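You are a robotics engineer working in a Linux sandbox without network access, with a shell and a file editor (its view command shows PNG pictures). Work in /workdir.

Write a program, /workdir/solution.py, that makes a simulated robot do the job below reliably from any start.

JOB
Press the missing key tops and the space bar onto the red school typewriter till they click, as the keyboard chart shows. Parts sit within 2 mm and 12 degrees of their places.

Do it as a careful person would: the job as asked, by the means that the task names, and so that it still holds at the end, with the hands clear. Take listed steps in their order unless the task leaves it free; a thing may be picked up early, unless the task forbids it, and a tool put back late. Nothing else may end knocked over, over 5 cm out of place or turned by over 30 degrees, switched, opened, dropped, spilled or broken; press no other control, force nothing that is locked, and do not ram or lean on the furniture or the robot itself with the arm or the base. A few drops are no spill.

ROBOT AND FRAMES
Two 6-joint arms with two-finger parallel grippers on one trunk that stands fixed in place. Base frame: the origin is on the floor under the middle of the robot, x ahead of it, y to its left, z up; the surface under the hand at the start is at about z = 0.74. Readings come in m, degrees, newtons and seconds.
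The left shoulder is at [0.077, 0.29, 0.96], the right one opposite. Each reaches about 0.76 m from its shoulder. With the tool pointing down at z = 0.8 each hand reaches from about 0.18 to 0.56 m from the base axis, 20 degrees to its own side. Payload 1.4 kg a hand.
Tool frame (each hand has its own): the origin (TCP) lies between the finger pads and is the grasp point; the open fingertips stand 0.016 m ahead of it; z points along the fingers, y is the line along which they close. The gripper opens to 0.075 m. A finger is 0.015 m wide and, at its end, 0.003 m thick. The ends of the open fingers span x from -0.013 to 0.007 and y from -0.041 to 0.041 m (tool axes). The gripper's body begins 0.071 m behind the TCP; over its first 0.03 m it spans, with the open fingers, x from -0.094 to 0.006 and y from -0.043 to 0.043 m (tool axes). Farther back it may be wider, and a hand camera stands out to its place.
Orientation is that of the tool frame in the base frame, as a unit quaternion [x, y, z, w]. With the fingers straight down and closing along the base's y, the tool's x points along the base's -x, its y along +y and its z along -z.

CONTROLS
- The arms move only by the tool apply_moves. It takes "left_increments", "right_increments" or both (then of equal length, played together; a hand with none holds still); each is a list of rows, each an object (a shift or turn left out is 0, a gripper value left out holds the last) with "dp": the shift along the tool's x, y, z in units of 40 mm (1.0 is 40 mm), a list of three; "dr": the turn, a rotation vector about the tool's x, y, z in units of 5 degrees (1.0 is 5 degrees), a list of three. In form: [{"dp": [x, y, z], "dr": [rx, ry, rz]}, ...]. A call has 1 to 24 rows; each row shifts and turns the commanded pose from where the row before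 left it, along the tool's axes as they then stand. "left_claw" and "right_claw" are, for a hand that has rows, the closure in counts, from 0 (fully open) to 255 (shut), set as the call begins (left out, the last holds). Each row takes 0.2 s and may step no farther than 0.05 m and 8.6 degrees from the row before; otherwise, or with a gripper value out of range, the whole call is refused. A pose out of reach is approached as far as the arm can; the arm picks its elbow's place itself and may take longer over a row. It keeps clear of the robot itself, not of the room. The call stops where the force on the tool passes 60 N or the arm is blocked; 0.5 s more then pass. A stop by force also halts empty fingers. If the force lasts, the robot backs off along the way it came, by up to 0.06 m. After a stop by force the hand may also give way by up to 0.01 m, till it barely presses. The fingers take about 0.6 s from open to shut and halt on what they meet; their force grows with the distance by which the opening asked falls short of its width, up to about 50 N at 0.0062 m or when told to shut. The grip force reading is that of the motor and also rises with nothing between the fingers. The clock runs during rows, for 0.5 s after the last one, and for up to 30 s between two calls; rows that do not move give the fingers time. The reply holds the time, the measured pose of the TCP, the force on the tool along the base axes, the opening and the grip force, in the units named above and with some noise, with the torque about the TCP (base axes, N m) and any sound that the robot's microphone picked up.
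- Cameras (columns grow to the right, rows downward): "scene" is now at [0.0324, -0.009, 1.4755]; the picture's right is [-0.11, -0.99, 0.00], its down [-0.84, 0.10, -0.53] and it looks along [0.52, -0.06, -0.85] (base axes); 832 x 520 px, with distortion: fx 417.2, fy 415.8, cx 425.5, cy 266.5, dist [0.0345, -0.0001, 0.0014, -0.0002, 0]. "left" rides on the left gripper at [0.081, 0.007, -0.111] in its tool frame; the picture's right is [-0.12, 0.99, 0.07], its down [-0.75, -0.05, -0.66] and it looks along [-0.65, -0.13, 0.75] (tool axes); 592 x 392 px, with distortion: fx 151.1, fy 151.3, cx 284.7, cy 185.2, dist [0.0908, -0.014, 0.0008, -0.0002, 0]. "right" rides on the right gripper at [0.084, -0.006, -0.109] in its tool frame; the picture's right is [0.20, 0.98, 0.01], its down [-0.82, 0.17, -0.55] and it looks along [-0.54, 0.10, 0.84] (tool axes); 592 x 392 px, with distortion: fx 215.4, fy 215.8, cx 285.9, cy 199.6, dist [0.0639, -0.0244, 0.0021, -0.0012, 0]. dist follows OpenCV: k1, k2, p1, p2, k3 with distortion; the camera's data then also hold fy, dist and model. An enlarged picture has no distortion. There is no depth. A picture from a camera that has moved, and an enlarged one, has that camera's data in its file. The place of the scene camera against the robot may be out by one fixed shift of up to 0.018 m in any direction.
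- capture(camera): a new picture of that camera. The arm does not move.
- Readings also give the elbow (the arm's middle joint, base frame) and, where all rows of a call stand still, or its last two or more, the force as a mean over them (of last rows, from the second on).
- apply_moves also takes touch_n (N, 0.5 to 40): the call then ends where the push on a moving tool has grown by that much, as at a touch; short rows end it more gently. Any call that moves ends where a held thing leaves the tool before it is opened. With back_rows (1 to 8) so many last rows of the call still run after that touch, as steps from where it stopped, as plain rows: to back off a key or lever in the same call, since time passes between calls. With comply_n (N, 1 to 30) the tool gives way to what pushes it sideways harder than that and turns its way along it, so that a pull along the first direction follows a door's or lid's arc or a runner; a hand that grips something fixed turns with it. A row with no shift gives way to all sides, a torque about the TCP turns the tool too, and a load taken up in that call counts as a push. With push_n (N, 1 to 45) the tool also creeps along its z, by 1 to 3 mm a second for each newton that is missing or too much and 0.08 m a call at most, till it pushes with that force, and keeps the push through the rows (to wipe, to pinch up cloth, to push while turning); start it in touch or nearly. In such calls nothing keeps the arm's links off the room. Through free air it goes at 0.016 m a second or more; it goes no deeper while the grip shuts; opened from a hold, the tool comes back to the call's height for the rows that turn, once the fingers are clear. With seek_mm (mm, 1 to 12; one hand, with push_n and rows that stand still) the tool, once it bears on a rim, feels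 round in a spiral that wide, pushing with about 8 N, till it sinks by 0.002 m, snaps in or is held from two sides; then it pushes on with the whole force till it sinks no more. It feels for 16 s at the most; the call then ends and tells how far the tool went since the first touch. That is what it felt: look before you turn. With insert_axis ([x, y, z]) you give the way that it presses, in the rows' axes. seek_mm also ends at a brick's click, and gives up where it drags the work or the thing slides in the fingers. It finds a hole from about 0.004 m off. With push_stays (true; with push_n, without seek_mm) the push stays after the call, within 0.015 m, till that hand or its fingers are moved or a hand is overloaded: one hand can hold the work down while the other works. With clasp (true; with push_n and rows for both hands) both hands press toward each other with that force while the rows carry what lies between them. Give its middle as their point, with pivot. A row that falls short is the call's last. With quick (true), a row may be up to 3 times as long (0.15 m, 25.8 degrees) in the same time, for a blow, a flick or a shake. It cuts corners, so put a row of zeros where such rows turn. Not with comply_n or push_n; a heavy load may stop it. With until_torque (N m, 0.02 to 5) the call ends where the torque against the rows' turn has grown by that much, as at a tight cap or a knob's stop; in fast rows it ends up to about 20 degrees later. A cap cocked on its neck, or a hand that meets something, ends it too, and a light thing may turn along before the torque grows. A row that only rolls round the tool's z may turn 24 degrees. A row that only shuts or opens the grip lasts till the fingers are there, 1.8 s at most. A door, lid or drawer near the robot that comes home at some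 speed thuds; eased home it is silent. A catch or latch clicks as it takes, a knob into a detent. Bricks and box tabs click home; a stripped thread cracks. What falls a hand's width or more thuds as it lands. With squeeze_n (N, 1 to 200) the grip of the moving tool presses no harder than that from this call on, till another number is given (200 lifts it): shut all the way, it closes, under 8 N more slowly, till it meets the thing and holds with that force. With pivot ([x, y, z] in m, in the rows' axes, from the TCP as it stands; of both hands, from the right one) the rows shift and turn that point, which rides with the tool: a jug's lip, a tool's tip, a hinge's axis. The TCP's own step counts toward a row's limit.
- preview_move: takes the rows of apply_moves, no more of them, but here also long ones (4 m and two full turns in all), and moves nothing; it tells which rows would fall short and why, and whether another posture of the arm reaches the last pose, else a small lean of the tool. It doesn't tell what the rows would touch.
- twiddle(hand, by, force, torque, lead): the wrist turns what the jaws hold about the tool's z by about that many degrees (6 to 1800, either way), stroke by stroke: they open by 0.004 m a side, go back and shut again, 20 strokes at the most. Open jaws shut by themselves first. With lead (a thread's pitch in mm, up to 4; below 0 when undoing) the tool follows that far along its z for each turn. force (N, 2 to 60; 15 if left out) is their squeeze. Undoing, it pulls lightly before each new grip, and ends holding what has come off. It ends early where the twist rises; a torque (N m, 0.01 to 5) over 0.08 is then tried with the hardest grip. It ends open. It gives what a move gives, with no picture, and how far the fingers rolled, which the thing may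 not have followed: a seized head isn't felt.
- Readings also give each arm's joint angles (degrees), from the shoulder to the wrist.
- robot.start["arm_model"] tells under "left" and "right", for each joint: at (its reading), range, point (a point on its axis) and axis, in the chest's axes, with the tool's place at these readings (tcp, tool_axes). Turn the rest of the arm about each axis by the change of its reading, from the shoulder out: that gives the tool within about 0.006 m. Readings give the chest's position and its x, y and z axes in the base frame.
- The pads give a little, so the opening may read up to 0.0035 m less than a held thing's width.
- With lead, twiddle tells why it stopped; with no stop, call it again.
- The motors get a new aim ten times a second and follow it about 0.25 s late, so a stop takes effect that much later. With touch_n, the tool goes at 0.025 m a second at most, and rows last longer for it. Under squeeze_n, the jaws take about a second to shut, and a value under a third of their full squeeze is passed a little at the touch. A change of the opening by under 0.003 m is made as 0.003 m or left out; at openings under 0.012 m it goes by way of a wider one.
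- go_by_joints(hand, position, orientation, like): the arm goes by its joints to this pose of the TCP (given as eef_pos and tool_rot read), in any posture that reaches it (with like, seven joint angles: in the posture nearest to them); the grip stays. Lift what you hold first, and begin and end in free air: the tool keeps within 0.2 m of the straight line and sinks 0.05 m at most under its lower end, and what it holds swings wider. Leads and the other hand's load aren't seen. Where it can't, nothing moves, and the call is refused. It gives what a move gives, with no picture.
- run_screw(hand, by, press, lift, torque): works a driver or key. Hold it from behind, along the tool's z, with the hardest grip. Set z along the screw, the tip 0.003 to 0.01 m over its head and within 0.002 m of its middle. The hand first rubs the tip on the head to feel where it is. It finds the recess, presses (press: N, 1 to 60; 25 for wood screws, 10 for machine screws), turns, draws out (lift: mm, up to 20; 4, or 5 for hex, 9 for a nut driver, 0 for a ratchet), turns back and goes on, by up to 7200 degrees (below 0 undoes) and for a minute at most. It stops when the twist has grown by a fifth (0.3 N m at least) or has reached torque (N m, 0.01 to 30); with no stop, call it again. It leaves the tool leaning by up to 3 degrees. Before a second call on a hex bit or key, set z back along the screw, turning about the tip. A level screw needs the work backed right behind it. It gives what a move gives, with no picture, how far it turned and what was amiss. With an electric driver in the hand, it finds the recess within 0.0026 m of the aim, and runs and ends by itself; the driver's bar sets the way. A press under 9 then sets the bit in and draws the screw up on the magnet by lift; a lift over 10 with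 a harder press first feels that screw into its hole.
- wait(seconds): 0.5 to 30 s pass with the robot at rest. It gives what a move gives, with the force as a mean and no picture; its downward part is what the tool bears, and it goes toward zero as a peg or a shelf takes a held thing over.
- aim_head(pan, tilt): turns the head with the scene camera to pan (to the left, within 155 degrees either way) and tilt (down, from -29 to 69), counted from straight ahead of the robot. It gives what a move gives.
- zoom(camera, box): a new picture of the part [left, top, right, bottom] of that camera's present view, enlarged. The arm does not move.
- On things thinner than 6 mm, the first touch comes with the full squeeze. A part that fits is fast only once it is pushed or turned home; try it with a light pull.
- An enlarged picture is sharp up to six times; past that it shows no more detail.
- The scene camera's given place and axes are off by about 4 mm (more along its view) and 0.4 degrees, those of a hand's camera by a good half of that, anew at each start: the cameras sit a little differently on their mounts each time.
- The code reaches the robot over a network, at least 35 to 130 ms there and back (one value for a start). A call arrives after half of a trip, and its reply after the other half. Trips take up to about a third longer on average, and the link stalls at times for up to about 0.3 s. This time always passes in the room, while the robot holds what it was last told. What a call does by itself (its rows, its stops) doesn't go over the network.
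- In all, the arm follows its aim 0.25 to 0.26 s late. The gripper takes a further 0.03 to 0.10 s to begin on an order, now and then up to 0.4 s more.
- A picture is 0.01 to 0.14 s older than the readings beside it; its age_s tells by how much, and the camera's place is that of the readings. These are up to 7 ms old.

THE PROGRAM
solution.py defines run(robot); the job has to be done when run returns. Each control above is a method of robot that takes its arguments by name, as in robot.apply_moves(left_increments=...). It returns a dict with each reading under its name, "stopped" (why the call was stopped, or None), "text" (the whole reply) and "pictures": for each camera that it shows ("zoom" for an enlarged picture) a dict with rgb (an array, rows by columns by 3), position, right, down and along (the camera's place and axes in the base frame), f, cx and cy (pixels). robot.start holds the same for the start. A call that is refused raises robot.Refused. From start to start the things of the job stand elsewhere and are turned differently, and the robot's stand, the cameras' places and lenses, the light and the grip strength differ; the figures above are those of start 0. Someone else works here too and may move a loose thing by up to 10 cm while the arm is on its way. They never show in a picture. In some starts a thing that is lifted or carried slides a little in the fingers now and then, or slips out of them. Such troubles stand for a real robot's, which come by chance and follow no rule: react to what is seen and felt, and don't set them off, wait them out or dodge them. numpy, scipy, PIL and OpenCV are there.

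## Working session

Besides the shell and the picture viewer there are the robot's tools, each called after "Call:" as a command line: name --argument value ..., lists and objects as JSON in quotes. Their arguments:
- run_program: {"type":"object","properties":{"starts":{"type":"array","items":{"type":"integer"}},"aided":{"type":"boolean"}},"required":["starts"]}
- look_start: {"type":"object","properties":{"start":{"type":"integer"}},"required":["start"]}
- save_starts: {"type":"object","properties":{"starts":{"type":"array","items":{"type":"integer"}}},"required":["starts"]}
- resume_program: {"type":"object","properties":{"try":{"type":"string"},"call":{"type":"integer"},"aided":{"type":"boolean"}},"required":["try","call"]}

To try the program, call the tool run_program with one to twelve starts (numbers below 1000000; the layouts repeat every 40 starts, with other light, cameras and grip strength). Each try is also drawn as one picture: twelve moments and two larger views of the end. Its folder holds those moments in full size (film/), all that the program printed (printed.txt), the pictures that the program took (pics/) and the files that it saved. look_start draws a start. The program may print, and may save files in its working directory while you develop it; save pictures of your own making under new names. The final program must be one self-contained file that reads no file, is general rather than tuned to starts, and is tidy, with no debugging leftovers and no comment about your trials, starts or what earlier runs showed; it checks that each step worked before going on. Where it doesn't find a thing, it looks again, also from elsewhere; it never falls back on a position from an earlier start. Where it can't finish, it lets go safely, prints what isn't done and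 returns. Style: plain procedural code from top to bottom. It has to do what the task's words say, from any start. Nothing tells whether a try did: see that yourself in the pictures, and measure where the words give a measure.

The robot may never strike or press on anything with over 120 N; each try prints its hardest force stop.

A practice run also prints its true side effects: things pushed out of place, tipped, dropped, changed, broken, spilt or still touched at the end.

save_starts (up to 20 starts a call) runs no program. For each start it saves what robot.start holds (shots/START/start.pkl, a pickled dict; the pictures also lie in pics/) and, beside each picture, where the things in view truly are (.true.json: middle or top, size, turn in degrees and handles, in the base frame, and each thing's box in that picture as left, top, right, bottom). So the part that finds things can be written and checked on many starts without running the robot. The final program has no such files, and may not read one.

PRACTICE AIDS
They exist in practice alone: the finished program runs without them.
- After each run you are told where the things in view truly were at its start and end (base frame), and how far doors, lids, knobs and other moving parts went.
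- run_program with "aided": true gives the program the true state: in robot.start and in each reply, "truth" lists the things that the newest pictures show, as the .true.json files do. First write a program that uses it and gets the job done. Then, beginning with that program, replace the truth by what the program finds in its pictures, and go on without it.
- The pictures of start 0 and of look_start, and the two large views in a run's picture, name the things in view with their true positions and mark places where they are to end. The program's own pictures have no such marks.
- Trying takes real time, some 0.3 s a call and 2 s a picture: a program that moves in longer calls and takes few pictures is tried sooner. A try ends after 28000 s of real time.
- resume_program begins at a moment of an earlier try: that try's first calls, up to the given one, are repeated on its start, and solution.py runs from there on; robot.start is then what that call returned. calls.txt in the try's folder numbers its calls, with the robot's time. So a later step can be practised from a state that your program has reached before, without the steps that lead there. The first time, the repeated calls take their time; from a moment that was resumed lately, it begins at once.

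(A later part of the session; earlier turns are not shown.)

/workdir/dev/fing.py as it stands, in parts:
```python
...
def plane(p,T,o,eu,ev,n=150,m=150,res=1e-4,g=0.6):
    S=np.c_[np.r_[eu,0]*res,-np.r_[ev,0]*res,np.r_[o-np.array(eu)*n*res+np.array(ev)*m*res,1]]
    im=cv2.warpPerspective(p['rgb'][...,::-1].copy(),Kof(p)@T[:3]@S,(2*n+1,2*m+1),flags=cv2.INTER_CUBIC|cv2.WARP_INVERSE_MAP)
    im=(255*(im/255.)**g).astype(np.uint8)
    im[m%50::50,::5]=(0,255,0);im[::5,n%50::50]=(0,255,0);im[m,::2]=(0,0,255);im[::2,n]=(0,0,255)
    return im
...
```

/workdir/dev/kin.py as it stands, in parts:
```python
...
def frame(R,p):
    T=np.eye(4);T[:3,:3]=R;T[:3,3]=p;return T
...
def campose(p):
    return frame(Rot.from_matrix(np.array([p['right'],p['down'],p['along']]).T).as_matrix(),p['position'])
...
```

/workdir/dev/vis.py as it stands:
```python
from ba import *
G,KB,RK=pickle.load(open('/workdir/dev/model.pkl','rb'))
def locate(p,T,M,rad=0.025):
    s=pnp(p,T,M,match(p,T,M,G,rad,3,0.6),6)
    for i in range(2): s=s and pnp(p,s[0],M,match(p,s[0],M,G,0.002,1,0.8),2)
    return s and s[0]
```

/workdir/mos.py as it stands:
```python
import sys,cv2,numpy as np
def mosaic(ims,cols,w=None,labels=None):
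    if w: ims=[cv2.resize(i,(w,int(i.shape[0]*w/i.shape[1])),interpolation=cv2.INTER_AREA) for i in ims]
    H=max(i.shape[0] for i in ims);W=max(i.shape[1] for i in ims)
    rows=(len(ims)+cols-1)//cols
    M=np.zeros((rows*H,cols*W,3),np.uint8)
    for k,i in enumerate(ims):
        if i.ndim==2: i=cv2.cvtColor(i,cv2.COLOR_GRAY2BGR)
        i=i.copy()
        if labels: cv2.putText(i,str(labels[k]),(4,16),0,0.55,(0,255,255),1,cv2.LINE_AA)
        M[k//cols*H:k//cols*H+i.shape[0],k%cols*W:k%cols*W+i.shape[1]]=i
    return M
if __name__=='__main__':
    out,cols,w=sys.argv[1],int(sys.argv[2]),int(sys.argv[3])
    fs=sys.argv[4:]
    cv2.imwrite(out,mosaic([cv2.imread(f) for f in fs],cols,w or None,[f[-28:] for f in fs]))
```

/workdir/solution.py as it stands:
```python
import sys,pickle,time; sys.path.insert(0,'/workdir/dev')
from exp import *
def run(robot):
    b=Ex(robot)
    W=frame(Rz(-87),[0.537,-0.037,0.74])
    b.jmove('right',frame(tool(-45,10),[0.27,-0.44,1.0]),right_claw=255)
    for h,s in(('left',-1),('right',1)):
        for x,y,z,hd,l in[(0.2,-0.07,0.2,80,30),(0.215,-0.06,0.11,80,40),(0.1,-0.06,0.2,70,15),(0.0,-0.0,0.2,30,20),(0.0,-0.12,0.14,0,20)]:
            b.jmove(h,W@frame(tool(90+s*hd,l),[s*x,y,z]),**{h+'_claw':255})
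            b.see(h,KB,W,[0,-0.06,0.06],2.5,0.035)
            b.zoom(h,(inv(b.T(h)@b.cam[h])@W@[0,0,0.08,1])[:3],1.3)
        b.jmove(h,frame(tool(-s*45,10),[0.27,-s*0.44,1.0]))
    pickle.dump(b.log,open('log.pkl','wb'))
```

View /workdir/tmp/a.png

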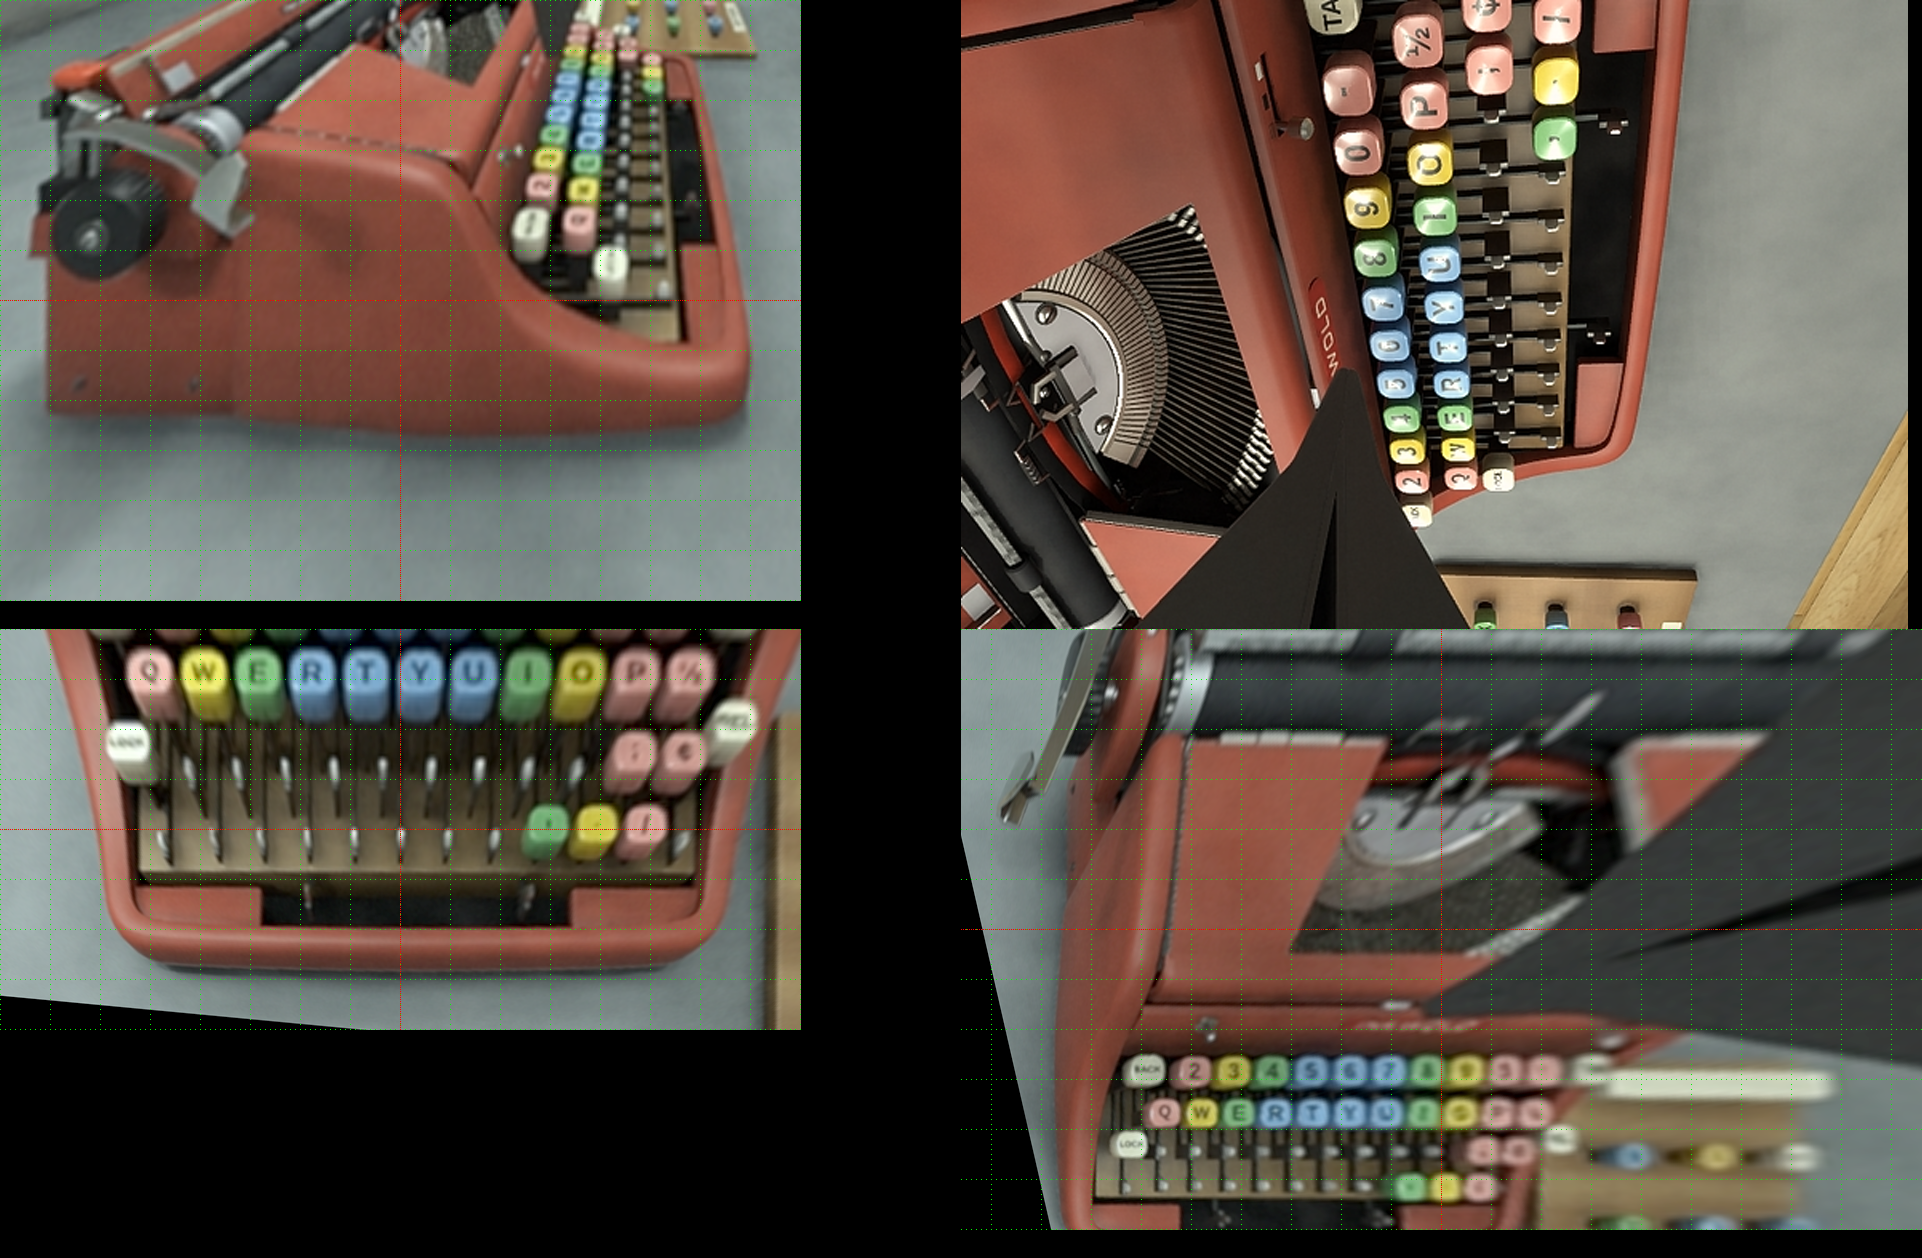

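```bash
cd /workdir/dev && python3 - <<'E'
import re
t=open('glyphs.txt').read()
def setg(n,v):
    global t
    t,k=re.subn(r'    "%s": (?:"[^"]*"\s*)+,'%n,'    "%s": "%s",'%(n,v),t);assert k==1
setg('W',"-40,30 -25,-30 -11,-30 0,17 11,-30 25,-30 40,30 28,30 18,-17 6,30 -6,30 -18,-17 -28,30")
setg('D',"-30,36 -30,-36 5,-36 22,-29 29,-19 33,-7 33,8 28,22 20,31 6,36 | -15,24 5,24 15,17 18,5 18,-6 15,-16 8,-22 -2,-24 -15,-24")
setg('L',"-27,36 -27,-36 27,-36 27,-24 -12,-24 -12,36")
setg('I',"-7,36 -8,-36 7,-36 8,36")
setg('V',"-34,36 -8,-36 8,-36 34,36 19,36 0,-22 -19,36")
setg('Z',"-26,36 -26,24 9,24 -29,-25 -29,-36 30,-36 30,-24 -11,-24 27,25 27,36")
setg('N',"-31,36 -31,-36 -18,-36 -18,20 13,-36 31,-36 31,36 18,36 18,-19 -13,36")
setg('K',"-31,36 -31,-36 -16,-36 -16,-10 -7,-4 17,-36 36,-36 3,5 32,36 15,36 -16,3 -16,36")
setg('E',"-29,36 -29,-36 29,-36 29,-24 -14,-24 -14,-5 24,-5 24,6 -14,6 -14,24 27,24 27,36")
setg('T',"-31,36 -31,24 -7,24 -8,-36 7,-36 8,24 31,24 31,36")
open('glyphs.txt','w').write(t)
import pickle
M=pickle.load(open('m2.pkl','rb'))[0];print(M['W']*1000)
E
cat > p0.py <<'E'
"""Fit the missing key tops and the space bar to the school typewriter.

The hand cameras locate the keyboard and the racks by their lettering, and every approach is
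corrected from those pictures. Lengths are in millimetres, angles in degrees, poses are 4 x 4.
A thing's own frame has x to the right, y to its back and z up. A part's frame lies in its top face.
"""
from functools import lru_cache
from itertools import product
from types import SimpleNamespace

import cv2
import numpy as np
from numpy.linalg import inv, norm
from scipy.optimize import linear_sum_assignment
from scipy.spatial.transform import Rotation
import pickle, time  #D
np.set_printoptions(suppress=True, linewidth=200, precision=2)  #D

HANDS = {"left": 1, "right": -1}

# Outlines of the lettering, in tenths of a millimetre from the middle of a key.
@GLYPHS
GLYPHS["fingertips"] = "-25,0 25,0 32,8 48,100 -48,100 -32,8"
GLYPH_FIELDS = {"SHIFT": (7.0, 2.8), "fingertips": (8.0, 5.0)}

# Rows of the keyboard: legends, x of the first key, pitch, y, z.
FITTED_ROWS = [
    (list("234567890"), -77.8, 18.5, -48.75, 66.4),
    (list("QWERTYUIOP") + ["half"], -87.1, 18.39, -67.8, 57.45),
    ([";", "cent"], 83.1, 18.0, -86.3, 48.45),
    ([",", "/"], 55.5, 36.7, -105.3, 39.45),
]
MISSING_ROWS = [
    (["space bar"], 7.2, 0.0, -126.3, 37.0),
    (["SHIFT"], 111.25, 0.0, -106.5, 39.45),
    (list("MNBVCXZ"), 36.85, -18.5, -105.3, 39.45),
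    (["SHIFT"], -94.7, 0.0, -106.0, 39.45),
    (list("LKJHGFDSA"), 64.85, -18.13, -87.15, 48.45),
]
KEY_SIZE = (14.3, 13.0, 10.0)
PART_SIZES = {"SHIFT": (16.6, 14.0, 10.0), "space bar": (124.6, 15.0, 11.0)}

# Boxes round the typewriter: left, right, front, back, top.
TYPEWRITER_BOXES = [
    (-125, 140, -150, -75, 50),
    (-130, 145, -75, -35, 70),
    (-130, 145, -35, 55, 110),
    (-165, 175, 55, 148, 150),
    (-182, -140, 15, 55, 150),
]

# The racks: pegs, label, and the board's half width, front, top, bottom and back without and with the bar.
PEGS = [(47.3 * column, 41.4 * row, 0.0) for row in (1, 0, -1) for column in (-1, 0, 1)]
BAR_PEGS = (0.0, 82.9, 1.0)
LABEL = list(zip("KEYTOPS", (-20.41, -13.72, -7.48, 0.93, 7.48, 14.5, 20.85)))
LABEL_Y, LABEL_Z, LABEL_SIZE = -68.9, -15.1, 0.88
BOARD_SIDE, BOARD_FRONT, BOARD_TOP, BOARD_BOTTOM = 78.3, -77.0, -15.4, -25.3
BOARD_BACKS = (70.1, 99.7)

# The corner of the fingertips that faces the camera, in the tool frame.
FINGERTIP = (6.5, 0.0, 16.0)


# ---------------------------------------------------------------- geometry

def shift(x=0.0, y=0.0, z=0.0):
    pose = np.eye(4)
    pose[:3, 3] = x, y, z
    return pose


def turn(x=0.0, y=0.0, z=0.0):
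    pose = np.eye(4)
    pose[:3, :3] = cv2.Rodrigues(np.radians([x, y, z]))[0]
    return pose


def scaled(factor):
    return np.diag([factor, factor, factor, 1.0])


def turn_of(pose):
    return Rotation.from_matrix(pose[:3, :3]).as_rotvec(degrees=True)


def yaw_of(pose):
    return np.degrees(np.arctan2(-pose[0, 1], pose[1, 1]))


def attitude(heading, lean):
    """The tool with its fingers down, leaning so that they point toward the heading."""
    return turn(z=heading) @ turn(y=180 - lean)


def apply(matrix, points):
    return np.asarray(points, float) @ matrix[:3, :3].T + matrix[:3, 3]


def project(matrix, points):
    rays = apply(matrix, points)
    return rays[..., :2] / np.maximum(rays[..., 2:], 1e-3)


def unit(vector):
    return vector / norm(vector)


E
cat > p1.py <<'E'
# ---------------------------------------------------------------- measuring in pictures

def make_view(picture, eye):
    """Prepare a picture taken from the camera pose eye. White glare does not show in its colour layer."""
    rgb = picture["rgb"].astype(np.float32)
    red, green, blue = cv2.split(rgb)
    lens = np.array([[picture["f"], 0, picture["cx"]], [0, picture["f"], picture["cy"]], [0, 0, 1]])
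    colour = cv2.max(cv2.max(red, green), blue) - 0.9 * cv2.min(cv2.min(red, green), blue)
    return SimpleNamespace(eye=eye[:3, 3], matrix=lens @ inv(eye)[:3], focal=picture["f"], rgb=rgb,
                           grey=green, colour=colour, warmth=(red - blue) / (red + blue + 10))


def inside(view, pixels):
    rows, columns = view.grey.shape
    return ((pixels > 0) & (pixels < [columns - 1, rows - 1])).all(axis=-1)


def rectify(layer, matrix, columns, rows, step):
    """Resample the plane z = 0 of a frame, so many steps to either side of its origin."""
    grid = np.array([[step, 0, -columns * step], [0, step, -rows * step], [0, 0, 1]])
    return cv2.warpPerspective(layer, matrix[:, [0, 1, 3]] @ grid, (2 * columns + 1, 2 * rows + 1),
                               flags=cv2.INTER_LINEAR | cv2.WARP_INVERSE_MAP, borderMode=cv2.BORDER_REPLICATE)


@lru_cache(maxsize=None)
def template(letters, field, step, size=1.0):
    """Draw letters, given as (glyph, x), dark on a light field."""
    fine = 7
    shape = 2 * np.round(np.array(field) / step).astype(int) + 1
    sheet = np.full(shape[::-1] * fine, 255, np.uint8)
    for glyph, x in letters:
        rings = [np.array([corner.split(",") for corner in ring.split()], float) for ring in GLYPHS[glyph].split("|")]
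        rings = [(ring * size / 10 + [x, 0]) * fine / step + (shape * fine - 1) / 2 for ring in rings]
        cv2.fillPoly(sheet, [np.round(ring).astype(np.int32) for ring in rings], 0)
    sheet = cv2.resize(sheet.astype(np.float32), None, fx=1 / fine, fy=1 / fine, interpolation=cv2.INTER_AREA)
    return cv2.GaussianBlur(sheet, (0, 0), max(0.6, 0.25 / step))


def match_glyph(view, pose, glyph, radius):
    """Seek a glyph near its expected pose. Returns the correlation and its offset in its own plane."""
    step = 0.5 if radius > 5 else 0.25
    field = GLYPH_FIELDS.get(glyph, (4.6, 4.6))
    wanted = template(((glyph, 0),), field, step)
    matrix, spare = view.matrix @ pose, int(radius / step)
    best = 0.0, np.zeros(3)
    for layer in (view.grey, view.colour):
        patch = rectify(layer, matrix, wanted.shape[1] // 2 + spare, wanted.shape[0] // 2 + spare, step)
        scores = cv2.matchTemplate(patch - patch.mean(), wanted, cv2.TM_CCOEFF_NORMED)
        _, score, _, (x, y) = cv2.minMaxLoc(scores)
        if score > best[0] + 0.03 and 0 < x < 2 * spare and 0 < y < 2 * spare:
            fractions = [(a - c) / min(2 * (a - 2 * b + c), -1e-9)
                         for a, b, c in (scores[y, x - 1:x + 2], scores[y - 1:y + 2, x])]
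            offset = np.append((np.array([x, y]) + fractions - spare) * step, 0)
            corners = offset + [(u * field[0], v * field[1], 0) for u, v in product((-1, 1), repeat=2)]
            if inside(view, project(matrix, corners)).all():
                best = score, offset
    return best


def glyph_clues(view, pose, marks, radius):
    """A clue is a point of a model, the pixel where it shows, and the directions in which that counts."""
    clues = []
    for glyph, place in marks:
        score, offset = match_glyph(view, pose @ place, glyph, radius)
        if score > 0.72:
            clues.append((place[:3, 3], project(view.matrix @ pose @ place, offset), np.eye(2)))
    return clues


def outline_clues(view, pose, corners, layer, contrast, radius, spacing):
    """Clues along the silhouette of a convex body, which is brighter in the layer than what is round it."""
    matrix = view.matrix @ pose
    pixels = project(matrix, corners)
    hull = cv2.convexHull(pixels.astype(np.float32), returnPoints=False).ravel()
    smooth = cv2.GaussianBlur(layer, (0, 0), 1.2)
    clues = []
    for a, b in zip(hull, np.roll(hull, -1)):
        count = int(round(norm(corners[b] - corners[a]) / spacing))
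        if count == 0 or min(apply(matrix, corners[[a, b]])[:, 2]) < 5:
            continue
        along = unit(pixels[b] - pixels[a])
        outward = np.array([along[1], -along[0]])
        for share in (np.arange(count) + 0.5) / count:
            point = corners[a] + share * (corners[b] - corners[a])
            span = int(min(radius * view.focal / apply(matrix, point)[2], 60)) + 3
            line = project(matrix, point) + np.outer(np.arange(-span, span + 1), outward)
            line = line[inside(view, line)]
            if len(line) < span + 4:
                continue
            band = (line + np.outer([-2, 0, 2], along)[:, None]).astype(np.float32)
            profile = cv2.remap(smooth, band, None, cv2.INTER_LINEAR, borderMode=cv2.BORDER_REPLICATE).mean(axis=0)
            fall = profile[:-4] - profile[4:]
            k = int(fall.argmax())
            if fall[k] > contrast and 0 < k < len(fall) - 1:
                fraction = (fall[k - 1] - fall[k + 1]) / min(2 * (fall[k - 1] - 2 * fall[k] + fall[k + 1]), -1e-9)
                clues.append((point, line[k + 2] + fraction * outward, 0.5 * np.outer(outward, outward)))
    return clues


def fit_pose(view, pose, clues, centre, tolerances, leeway=(30, 30, 30, 6, 6, 6)):
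    """Fit a pose to clues, of which some are false.

    Returns the pose, which clues agree with it, and how uncertain the model's point centre remains.
    """
    if not clues:
        return pose, np.zeros(0, bool), np.inf
    points, pixels, senses = (np.array(column) for column in zip(*clues))
    prior = np.diag((0.3 / np.array(leeway)) ** 2)
    total = np.zeros(6)
    for tolerance in np.repeat(tolerances, 3):
        matrix = view.matrix @ pose
        shown = project(matrix, points)
        errors = (senses @ (shown - pixels)[..., None])[..., 0]
        slopes = senses @ (matrix[:2, :3] - shown[..., None] * matrix[2, :3]) / apply(matrix, points)[:, 2:, None]
        slopes = np.concatenate([slopes, np.radians(np.cross((points - centre)[:, None], slopes))], axis=2)
        weights = 1 / (1 + (norm(errors, axis=1) / tolerance) ** 2) ** 2
        normal = np.einsum("n,nij,nik->jk", weights, slopes, slopes) + prior * tolerance ** 2
        change = -np.linalg.solve(normal, np.einsum("n,nij,ni->j", weights, slopes, errors)
                                  + prior @ total * tolerance ** 2)
        total += change
        pose = pose @ shift(*(centre + change[:3])) @ turn(*change[3:]) @ shift(*-centre)
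    return pose, weights > 0.25, 0.3 * np.sqrt(np.trace(inv(normal)[:3, :3]))


def board_corners(back):
    return np.array(list(product((-BOARD_SIDE, BOARD_SIDE), (BOARD_FRONT, back), (BOARD_TOP, BOARD_BOTTOM))))


def locate(view, pose, marks, back, centre, radii):
    """Refine the pose of the keyboard, or of a rack whose board ends at back. None if it isn't there."""
    for radius in radii:
        clues = glyph_clues(view, pose, marks, radius)
        glyphs = len(clues)
        if back:
            clues += outline_clues(view, pose, board_corners(back), view.warmth, 0.1, radius, 7)
        pose, agree, doubt = fit_pose(view, pose, clues, centre, np.geomspace(1.5 * radius, max(0.7, radius / 8), 4))
    locate.info = (int(agree[:glyphs].sum()), glyphs, int(agree[glyphs:].sum()), len(agree) - glyphs, round(doubt, 2))  #D
    enough = agree[:glyphs].sum() + agree[glyphs:].sum() / 5 >= 7
    return pose if enough and agree.mean() > 0.55 and doubt < 1.5 and pose[2, 2] > 0.95 * norm(pose[:3, 2]) else None


def spot(view, plane, letters, field, size, step, extent):
    """Search a level plane for lettering that is turned any way. Returns (score, pose), best first."""
    wanted = template(letters, field, step, size)
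    count = int(extent / step)
    grey = cv2.GaussianBlur(view.grey, (0, 0), 0.4 * step * view.focal / norm(plane[:3, 3] - view.eye))
    found = []
    for yaw in np.arange(0, 180, min(10, 125 * step / field[0])):
        patch = rectify(grey, view.matrix @ plane @ turn(z=yaw), count, count, step)
        patch[::2, ::2] += 4
        for sign in (1, -1):
            scores = cv2.matchTemplate(patch, wanted[::sign, ::sign], cv2.TM_CCOEFF_NORMED)
            _, score, _, corner = cv2.minMaxLoc(scores)
            x, y = (np.array(corner) + np.array(wanted.shape[::-1]) // 2 - count) * step
            found.append((score, plane @ turn(z=yaw) @ shift(x, y) @ turn(z=90 - 90 * sign)))
    return sorted(found, key=lambda item: -item[0])


def keyboard_marks():
    return [(glyph, shift(x + pitch * i, y, z))
            for legends, x, pitch, y, z in FITTED_ROWS for i, glyph in enumerate(legends)]


def label_marks():
    return [(glyph, shift(x, LABEL_Y, LABEL_Z) @ scaled(LABEL_SIZE)) for glyph, x in LABEL]


E
cat > build.py <<'E'
import sys,glob,re
s=''.join(open(f).read() for f in sorted(glob.glob('/workdir/dev/p[0-9].py')))
s=s.replace('@GLYPHS\n',open('/workdir/dev/glyphs.txt').read()).rstrip('\n')+'\n'
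open('/workdir/dev/core.py','w').write(s)
if 'clean' in sys.argv: s=re.sub(r'\n{4,}','\n\n\n',''.join(l for l in s.splitlines(True) if not l.rstrip().endswith('#D')))
open('/workdir/solution.py','w').write(s)
compile(s,'solution.py','exec')
E
python3 build.py; cat > t1.py <<'E'
import core as C,time
from exp import *
def mm(T): T=T.copy();T[:3,3]*=1000;return T
W=frame(Rz(-87),[0.537,-0.037,0.74])
RF={'right':frame(Rz(-87),[0.424,-0.302,0.7655]),'left':frame(Rz(-89),[0.412,0.266,0.7655])}
rng=np.random.default_rng(0)
def test(p,F,marks,back,c,ref=None):
    v=C.make_view(p,mm(campose(p)));c=np.array(c,float)
    t=time.time();P=C.locate(v,mm(F),marks,back,c,(25,8,2.5));t=time.time()-t;info=C.locate.info
    if P is None: print(p['cam'],round(p['f']),'LOST',info);return
    ok=bad=0
    for i in range(10):
        Q=C.locate(v,P@C.shift(*c)@C.shift(*rng.normal(0,6,3))@C.turn(*rng.normal(0,3,3))@C.shift(*-c),marks,back,c,(25,8,2.5))
        if Q is not None:
            if np.linalg.norm(C.apply(Q,c)-C.apply(P,c))<0.7: ok+=1
            else: bad+=1
    print(p['cam'],round(p['f']),info,'%.2fs'%t,ok,bad,'' if ref is None else (C.apply(inv(mm(campose(p)@ref))@P,c)-c).round(2))
for p in pickle.load(open('/workdir/runs/015_start0/log.pkl','rb'))[::2]: test(p,W,C.keyboard_marks(),None,[0,-100,40],p.get('T'))
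for p in pickle.load(open('/workdir/runs/007_start0/log.pkl','rb')):
    h=p['cam']
    if p['tag'][0]=='finger' or p['f']>500: continue
    T=locate(p,inv(campose(p))@RF[h],RK[h])
    if T is None: continue
    n=list(RK[h])[0]
    test(p,RF[h],C.label_marks()+[(n,C.shift(*RK[h][n]*1000))],C.BOARD_BACKS[h=='right'],RK[h][n]*1000,T)
E
python3 t1.py
```

```text
[-68.52027153 -68.13985407  57.43744986]
left 392 LOST (2, 2, 0, 0, np.float64(17.41))
left 387 LOST (0, 0, 0, 0, inf)
left 391 (22, 22, 0, 0, np.float64(0.8)) 0.03s 10 0 [-0.09 -0.01  0.03]
left 391 (22, 22, 0, 0, np.float64(0.8)) 0.03s 10 0 [-0.04  0.01 -0.05]
left 391 (23, 23, 0, 0, np.float64(0.27)) 0.03s 10 0 [-0.   -0.07  0.05]
right 544 LOST (9, 9, 0, 0, np.float64(2.62))
right 545 LOST (0, 0, 0, 0, inf)
right 544 (16, 16, 0, 0, np.float64(0.79)) 0.04s 10 0 
right 544 (16, 16, 0, 0, np.float64(0.78)) 0.04s 10 0 
right 544 (23, 23, 0, 0, np.float64(0.19)) 0.03s 10 0 [-0.01 -0.03  0.04]
right 354 (5, 7, 32, 51, np.float64(0.31)) 0.02s 1 3 [  1.23   1.61 -17.13]
right 354 (0, 0, 59, 60, np.float64(0.45)) 0.02s 10 0 [  0.17 -16.57   0.09]
right 353 (3, 3, 50, 53, np.float64(0.19)) 0.02s 8 2 [-0.08 -0.16 -0.25]
right 352 (5, 7, 51, 58, np.float64(0.21)) 0.02s 10 0 [  1.19   1.45 -14.14]
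right 351 (4, 7, 56, 70, np.float64(0.25)) 0.02s 8 2 [ -2.25  -0.38 -21.4 ]
right 354 (3, 5, 47, 54, np.float64(0.25)) 0.03s 10 0 [ -1.14   0.67 -12.38]
right 351 (5, 7, 47, 60, np.float64(0.32)) 0.02s 9 1 [  3.73   0.6  -21.32]
left 363 (1, 1, 57, 57, np.float64(0.38)) 0.02s 10 0 [-0.03  0.34 -0.44]
left 363 (1, 1, 53, 53, np.float64(0.36)) 0.02s 10 0 [-0.03  0.19 -0.31]
left 363 (1, 1, 47, 49, np.float64(0.46)) 0.02s 10 0 [ 0.02  0.27 -0.28]
left 364 (0, 1, 56, 56, np.float64(0.18)) 0.02s 10 0 [ 0.46  0.2  -0.14]
left 363 (7, 7, 63, 63, np.float64(0.18)) 0.02s 10 0 [ 0.17  0.11 -0.19]
left 363 (2, 3, 60, 60, np.float64(0.25)) 0.02s 10 0 [-0.34  0.06  0.02]
left 363 (8, 8, 58, 58, np.float64(0.23)) 0.02s 10 0 [-0.15 -0.02  0.26]
```

```bash
cd /workdir; grep -h -B1 -A3 "snap" runs/010_start0/printed.txt | cut -c1-600 | head -30; tail -5 runs/010_start0/calls.txt; python3 - <<'E'
import pickle
st=pickle.load(open('shots/17/start.pkl','rb'))
print({k:v for k,v in st.items() if k not in('pictures','arm_model','text')})
print({k:v for k,v in st['pictures']['left'].items() if k!='rgb'})
L=pickle.load(open('runs/015_start0/log.pkl','rb'))
for p in L[:2]: print({k:v for k,v in p.items() if k not in('rgb','g','truth','r','T')})
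import json,glob
for f in glob.glob('shots/17/pics/*.true.json'):
  for t in json.load(open(f))['things']: print(t['name'],t['centre'],t['yaw'],t['tilt'])
E
```

```text
8 key [ 0.05 -0.28  0.51] slip [-0.34 -0.04 -0.21] 5.4 [-3.8, -0.9, 14.5] 0.0137
   ! {'heard': 'snap'}
9 key [0.07 0.38 0.32] slip [-0.83 -0.03 -0.53] -0.3 [-5.2, -1.6, 17.3] 0.0137
10 key [0.02 0.55 0.21] slip [-0.96 -0.   -0.62] 0.2 [-8.1, -2.5, 22.3] 0.0137
11 key [-0.05  0.82  0.11] slip [-1.19  0.02 -0.77] -0.1 [-8.7, -3.1, 27.2] 0.0137
--
before key [0.03 0.73 6.72] slip [ 0.04 -0.    0.03] -0.1 [-0.2, 0.4, 0.3] 0.0137
   ! {'stopped': 'stopped in row 3 (right hand): it sank and bears again, or is held from two sides; the commanded pose is now the measured one', 'the right tool went since the first touch': [-0.0004, 0.0001, -0.001], 'heard': 'snap', 'stopped in row 3 (right hand)': 'it sank and bears again, or is held from two sides; the commanded pose is now the measured one'}
seek key [0.08 0.03 0.49] slip [ 0.02 -0.02  0.02] -1.1 [-2.7, -1.3, 0.4] 0.0137
119.1
open key [0.01 0.02 0.49] slip [ 0.1  -0.65  0.14] 0.1 [-1.9, -0.2, 2.4] 0.0157
--
before key [ 0.29 -0.3   7.57] slip [0.01 0.   0.01] 0.8 [1.2, 1.1, -0.2] 0.0137
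   ! {'stopped': 'stopped in row 3 (right hand): it sank and bears again, or is held from two sides; the commanded pose is now the measured one', 'the right tool went since the first touch': [-0.0003, -0.0001, -0.0008], 'heard': 'snap', 'stopped in row 3 (right hand)': 'it sank and bears again, or is held from two sides; the commanded pose is now the measured one'}
seek key [ 0.09 -0.38  0.74] slip [ 0.01 -0.01  0.01] 0.9 [0.1, 0.2, 1.0] 0.0137
148.5
open key [ 0.13 -0.31  0.68] slip [ 0.06 -0.02  0.04] 0.8 [0.0, 0.0, 1.8] 0.0157
193 150.8 s zoom
194 151.0 s zoom
195 153.1 s apply_moves
196 153.2 s zoom
197 153.5 s zoom
{'stopped': None, 'clock': 0.0, 'left_eef_pos': [0.2849, 0.3691, 0.9976], 'left_tool_rot': [0.001, 1.0, 0.003, 0.002], 'left_force': [-0.3, 0.0, 0.4], 'left_wrist_torque': [0.0, 0.0, -0.02], 'left_width': 0.0751, 'left_grip_force': 0.2, 'left_joint angles': [-14.2, 1.0, 0.0, 99.5, 79.2, 90.3, -14.3], 'left_elbow': [0.0841, 0.3061, 1.224], 'right_eef_pos': [0.3075, -0.2995, 0.8843], 'right_tool_rot': [-0.001, 1.0, 0.002, 0.0], 'right_force': [-0.4, -0.3, 0.3], 'right_wrist_torque': [0.0, 0.04, -0.02], 'right_width': 0.0751, 'right_grip_force': 0.2, 'right_joint angles': [0.1, 8.4, 0.0, 117.9, 53.7, 89.8, -0.1], 'right_elbow': [0.1191, -0.2999, 1.2211], 'chest position': [-0.0001, 0.0001, 0.9599], 'chest axes': [[1.0, 0.0, 0.0], [0.0, 1.0, 0.0], [0.0, 0.0, 1.0]]}
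{'position': array([0.1952, 0.3761, 1.1084]), 'right': array([0.1807, 0.9831, 0.0263]), 'down': array([ 0.7961, -0.162 ,  0.5832]), 'along': array([ 0.5776, -0.0844, -0.812 ]), 'f': 241.5, 'cx': 296.8, 'cy': 203.8, 'fy': 241.7, 'dist': array([ 0.0807, -0.042 ,  0.0002,  0.    ,  0.    ]), 'model': 'radial', 'age_s': 0.09}
{'position': array([0.4332, 0.2821, 0.9969]), 'right': array([0.9955, 0.0944, 0.0032]), 'down': array([ 0.0286, -0.3335,  0.9423]), 'along': array([ 0.0899, -0.938 , -0.3348]), 'f': 392.2, 'cx': 284.9, 'cy': 272.3, 'age_s': 0.039, 'cam': 'left', 'tag': None}
{'position': array([0.4332, 0.2821, 0.9969]), 'right': array([0.9955, 0.0944, 0.0032]), 'down': array([ 0.0286, -0.3335,  0.9423]), 'along': array([ 0.0899, -0.938 , -0.3348]), 'f': 211.5, 'cx': 262.6, 'cy': 224.6, 'age_s': 0.028, 'cam': 'left', 'tag': None}
red school typewriter [0.369, 0.444, 0.808] 34.0 0
space bar [0.5, 0.144, 0.756] 130.0 0
letter a key top [0.429, 0.049, 0.756] -37.0 0
letter f key top [0.489, 0.054, 0.756] -37.0 0
letter h key top [0.466, 0.022, 0.756] -37.0 0
letter j key top [0.453, 0.081, 0.756] -37.0 0
letter x key top [0.477, 0.112, 0.756] -37.0 0
letter c key top [0.417, 0.107, 0.756] -37.0 0
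letter b key top [0.44, 0.139, 0.756] -37.0 0
letter m key top [0.393, 0.076, 0.756] -37.0 0
shift key top [0.513, 0.085, 0.756] -37.0 0
key top rack [0.039, 0.497, 0.745] -52.0 0
key top rack [0.46, 0.09, 0.745] -37.0 0
red school typewriter [0.369, 0.444, 0.808] 34.0 0
space bar [0.5, 0.144, 0.756] 130.0 0
letter a key top [0.429, 0.049, 0.756] -37.0 0
letter f key top [0.489, 0.054, 0.756] -37.0 0
letter h key top [0.466, 0.022, 0.756] -37.0 0
letter j key top [0.453, 0.081, 0.756] -37.0 0
letter x key top [0.477, 0.112, 0.756] -37.0 0
letter c key top [0.417, 0.107, 0.756] -37.0 0
letter b key top [0.44, 0.139, 0.756] -37.0 0
letter m key top [0.393, 0.076, 0.756] -37.0 0
shift key top [0.513, 0.085, 0.756] -37.0 0
key top rack [0.039, 0.497, 0.745] -52.0 0
key top rack [0.46, 0.09, 0.745] -37.0 0
red school typewriter [0.369, 0.444, 0.808] 34.0 0
space bar [0.5, 0.144, 0.756] 130.0 0
letter a key top [0.429, 0.049, 0.756] -37.0 0
letter f key top [0.489, 0.054, 0.756] -37.0 0
letter h key top [0.466, 0.022, 0.756] -37.0 0
letter j key top [0.453, 0.081, 0.756] -37.0 0
letter x key top [0.477, 0.112, 0.756] -37.0 0
letter c key top [0.417, 0.107, 0.756] -37.0 0
letter b key top [0.44, 0.139, 0.756] -37.0 0
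letter m key top [0.393, 0.076, 0.756] -37.0 0
shift key top [0.513, 0.085, 0.756] -37.0 0
key top rack [0.039, 0.497, 0.745] -52.0 0
key top rack [0.46, 0.09, 0.745] -37.0 0
```

```bash
cd /workdir; python3 mos.py tmp/a.png 2 900 shots/17/pics/000_{left,right,scene}.png
```

```text
(no output)
```

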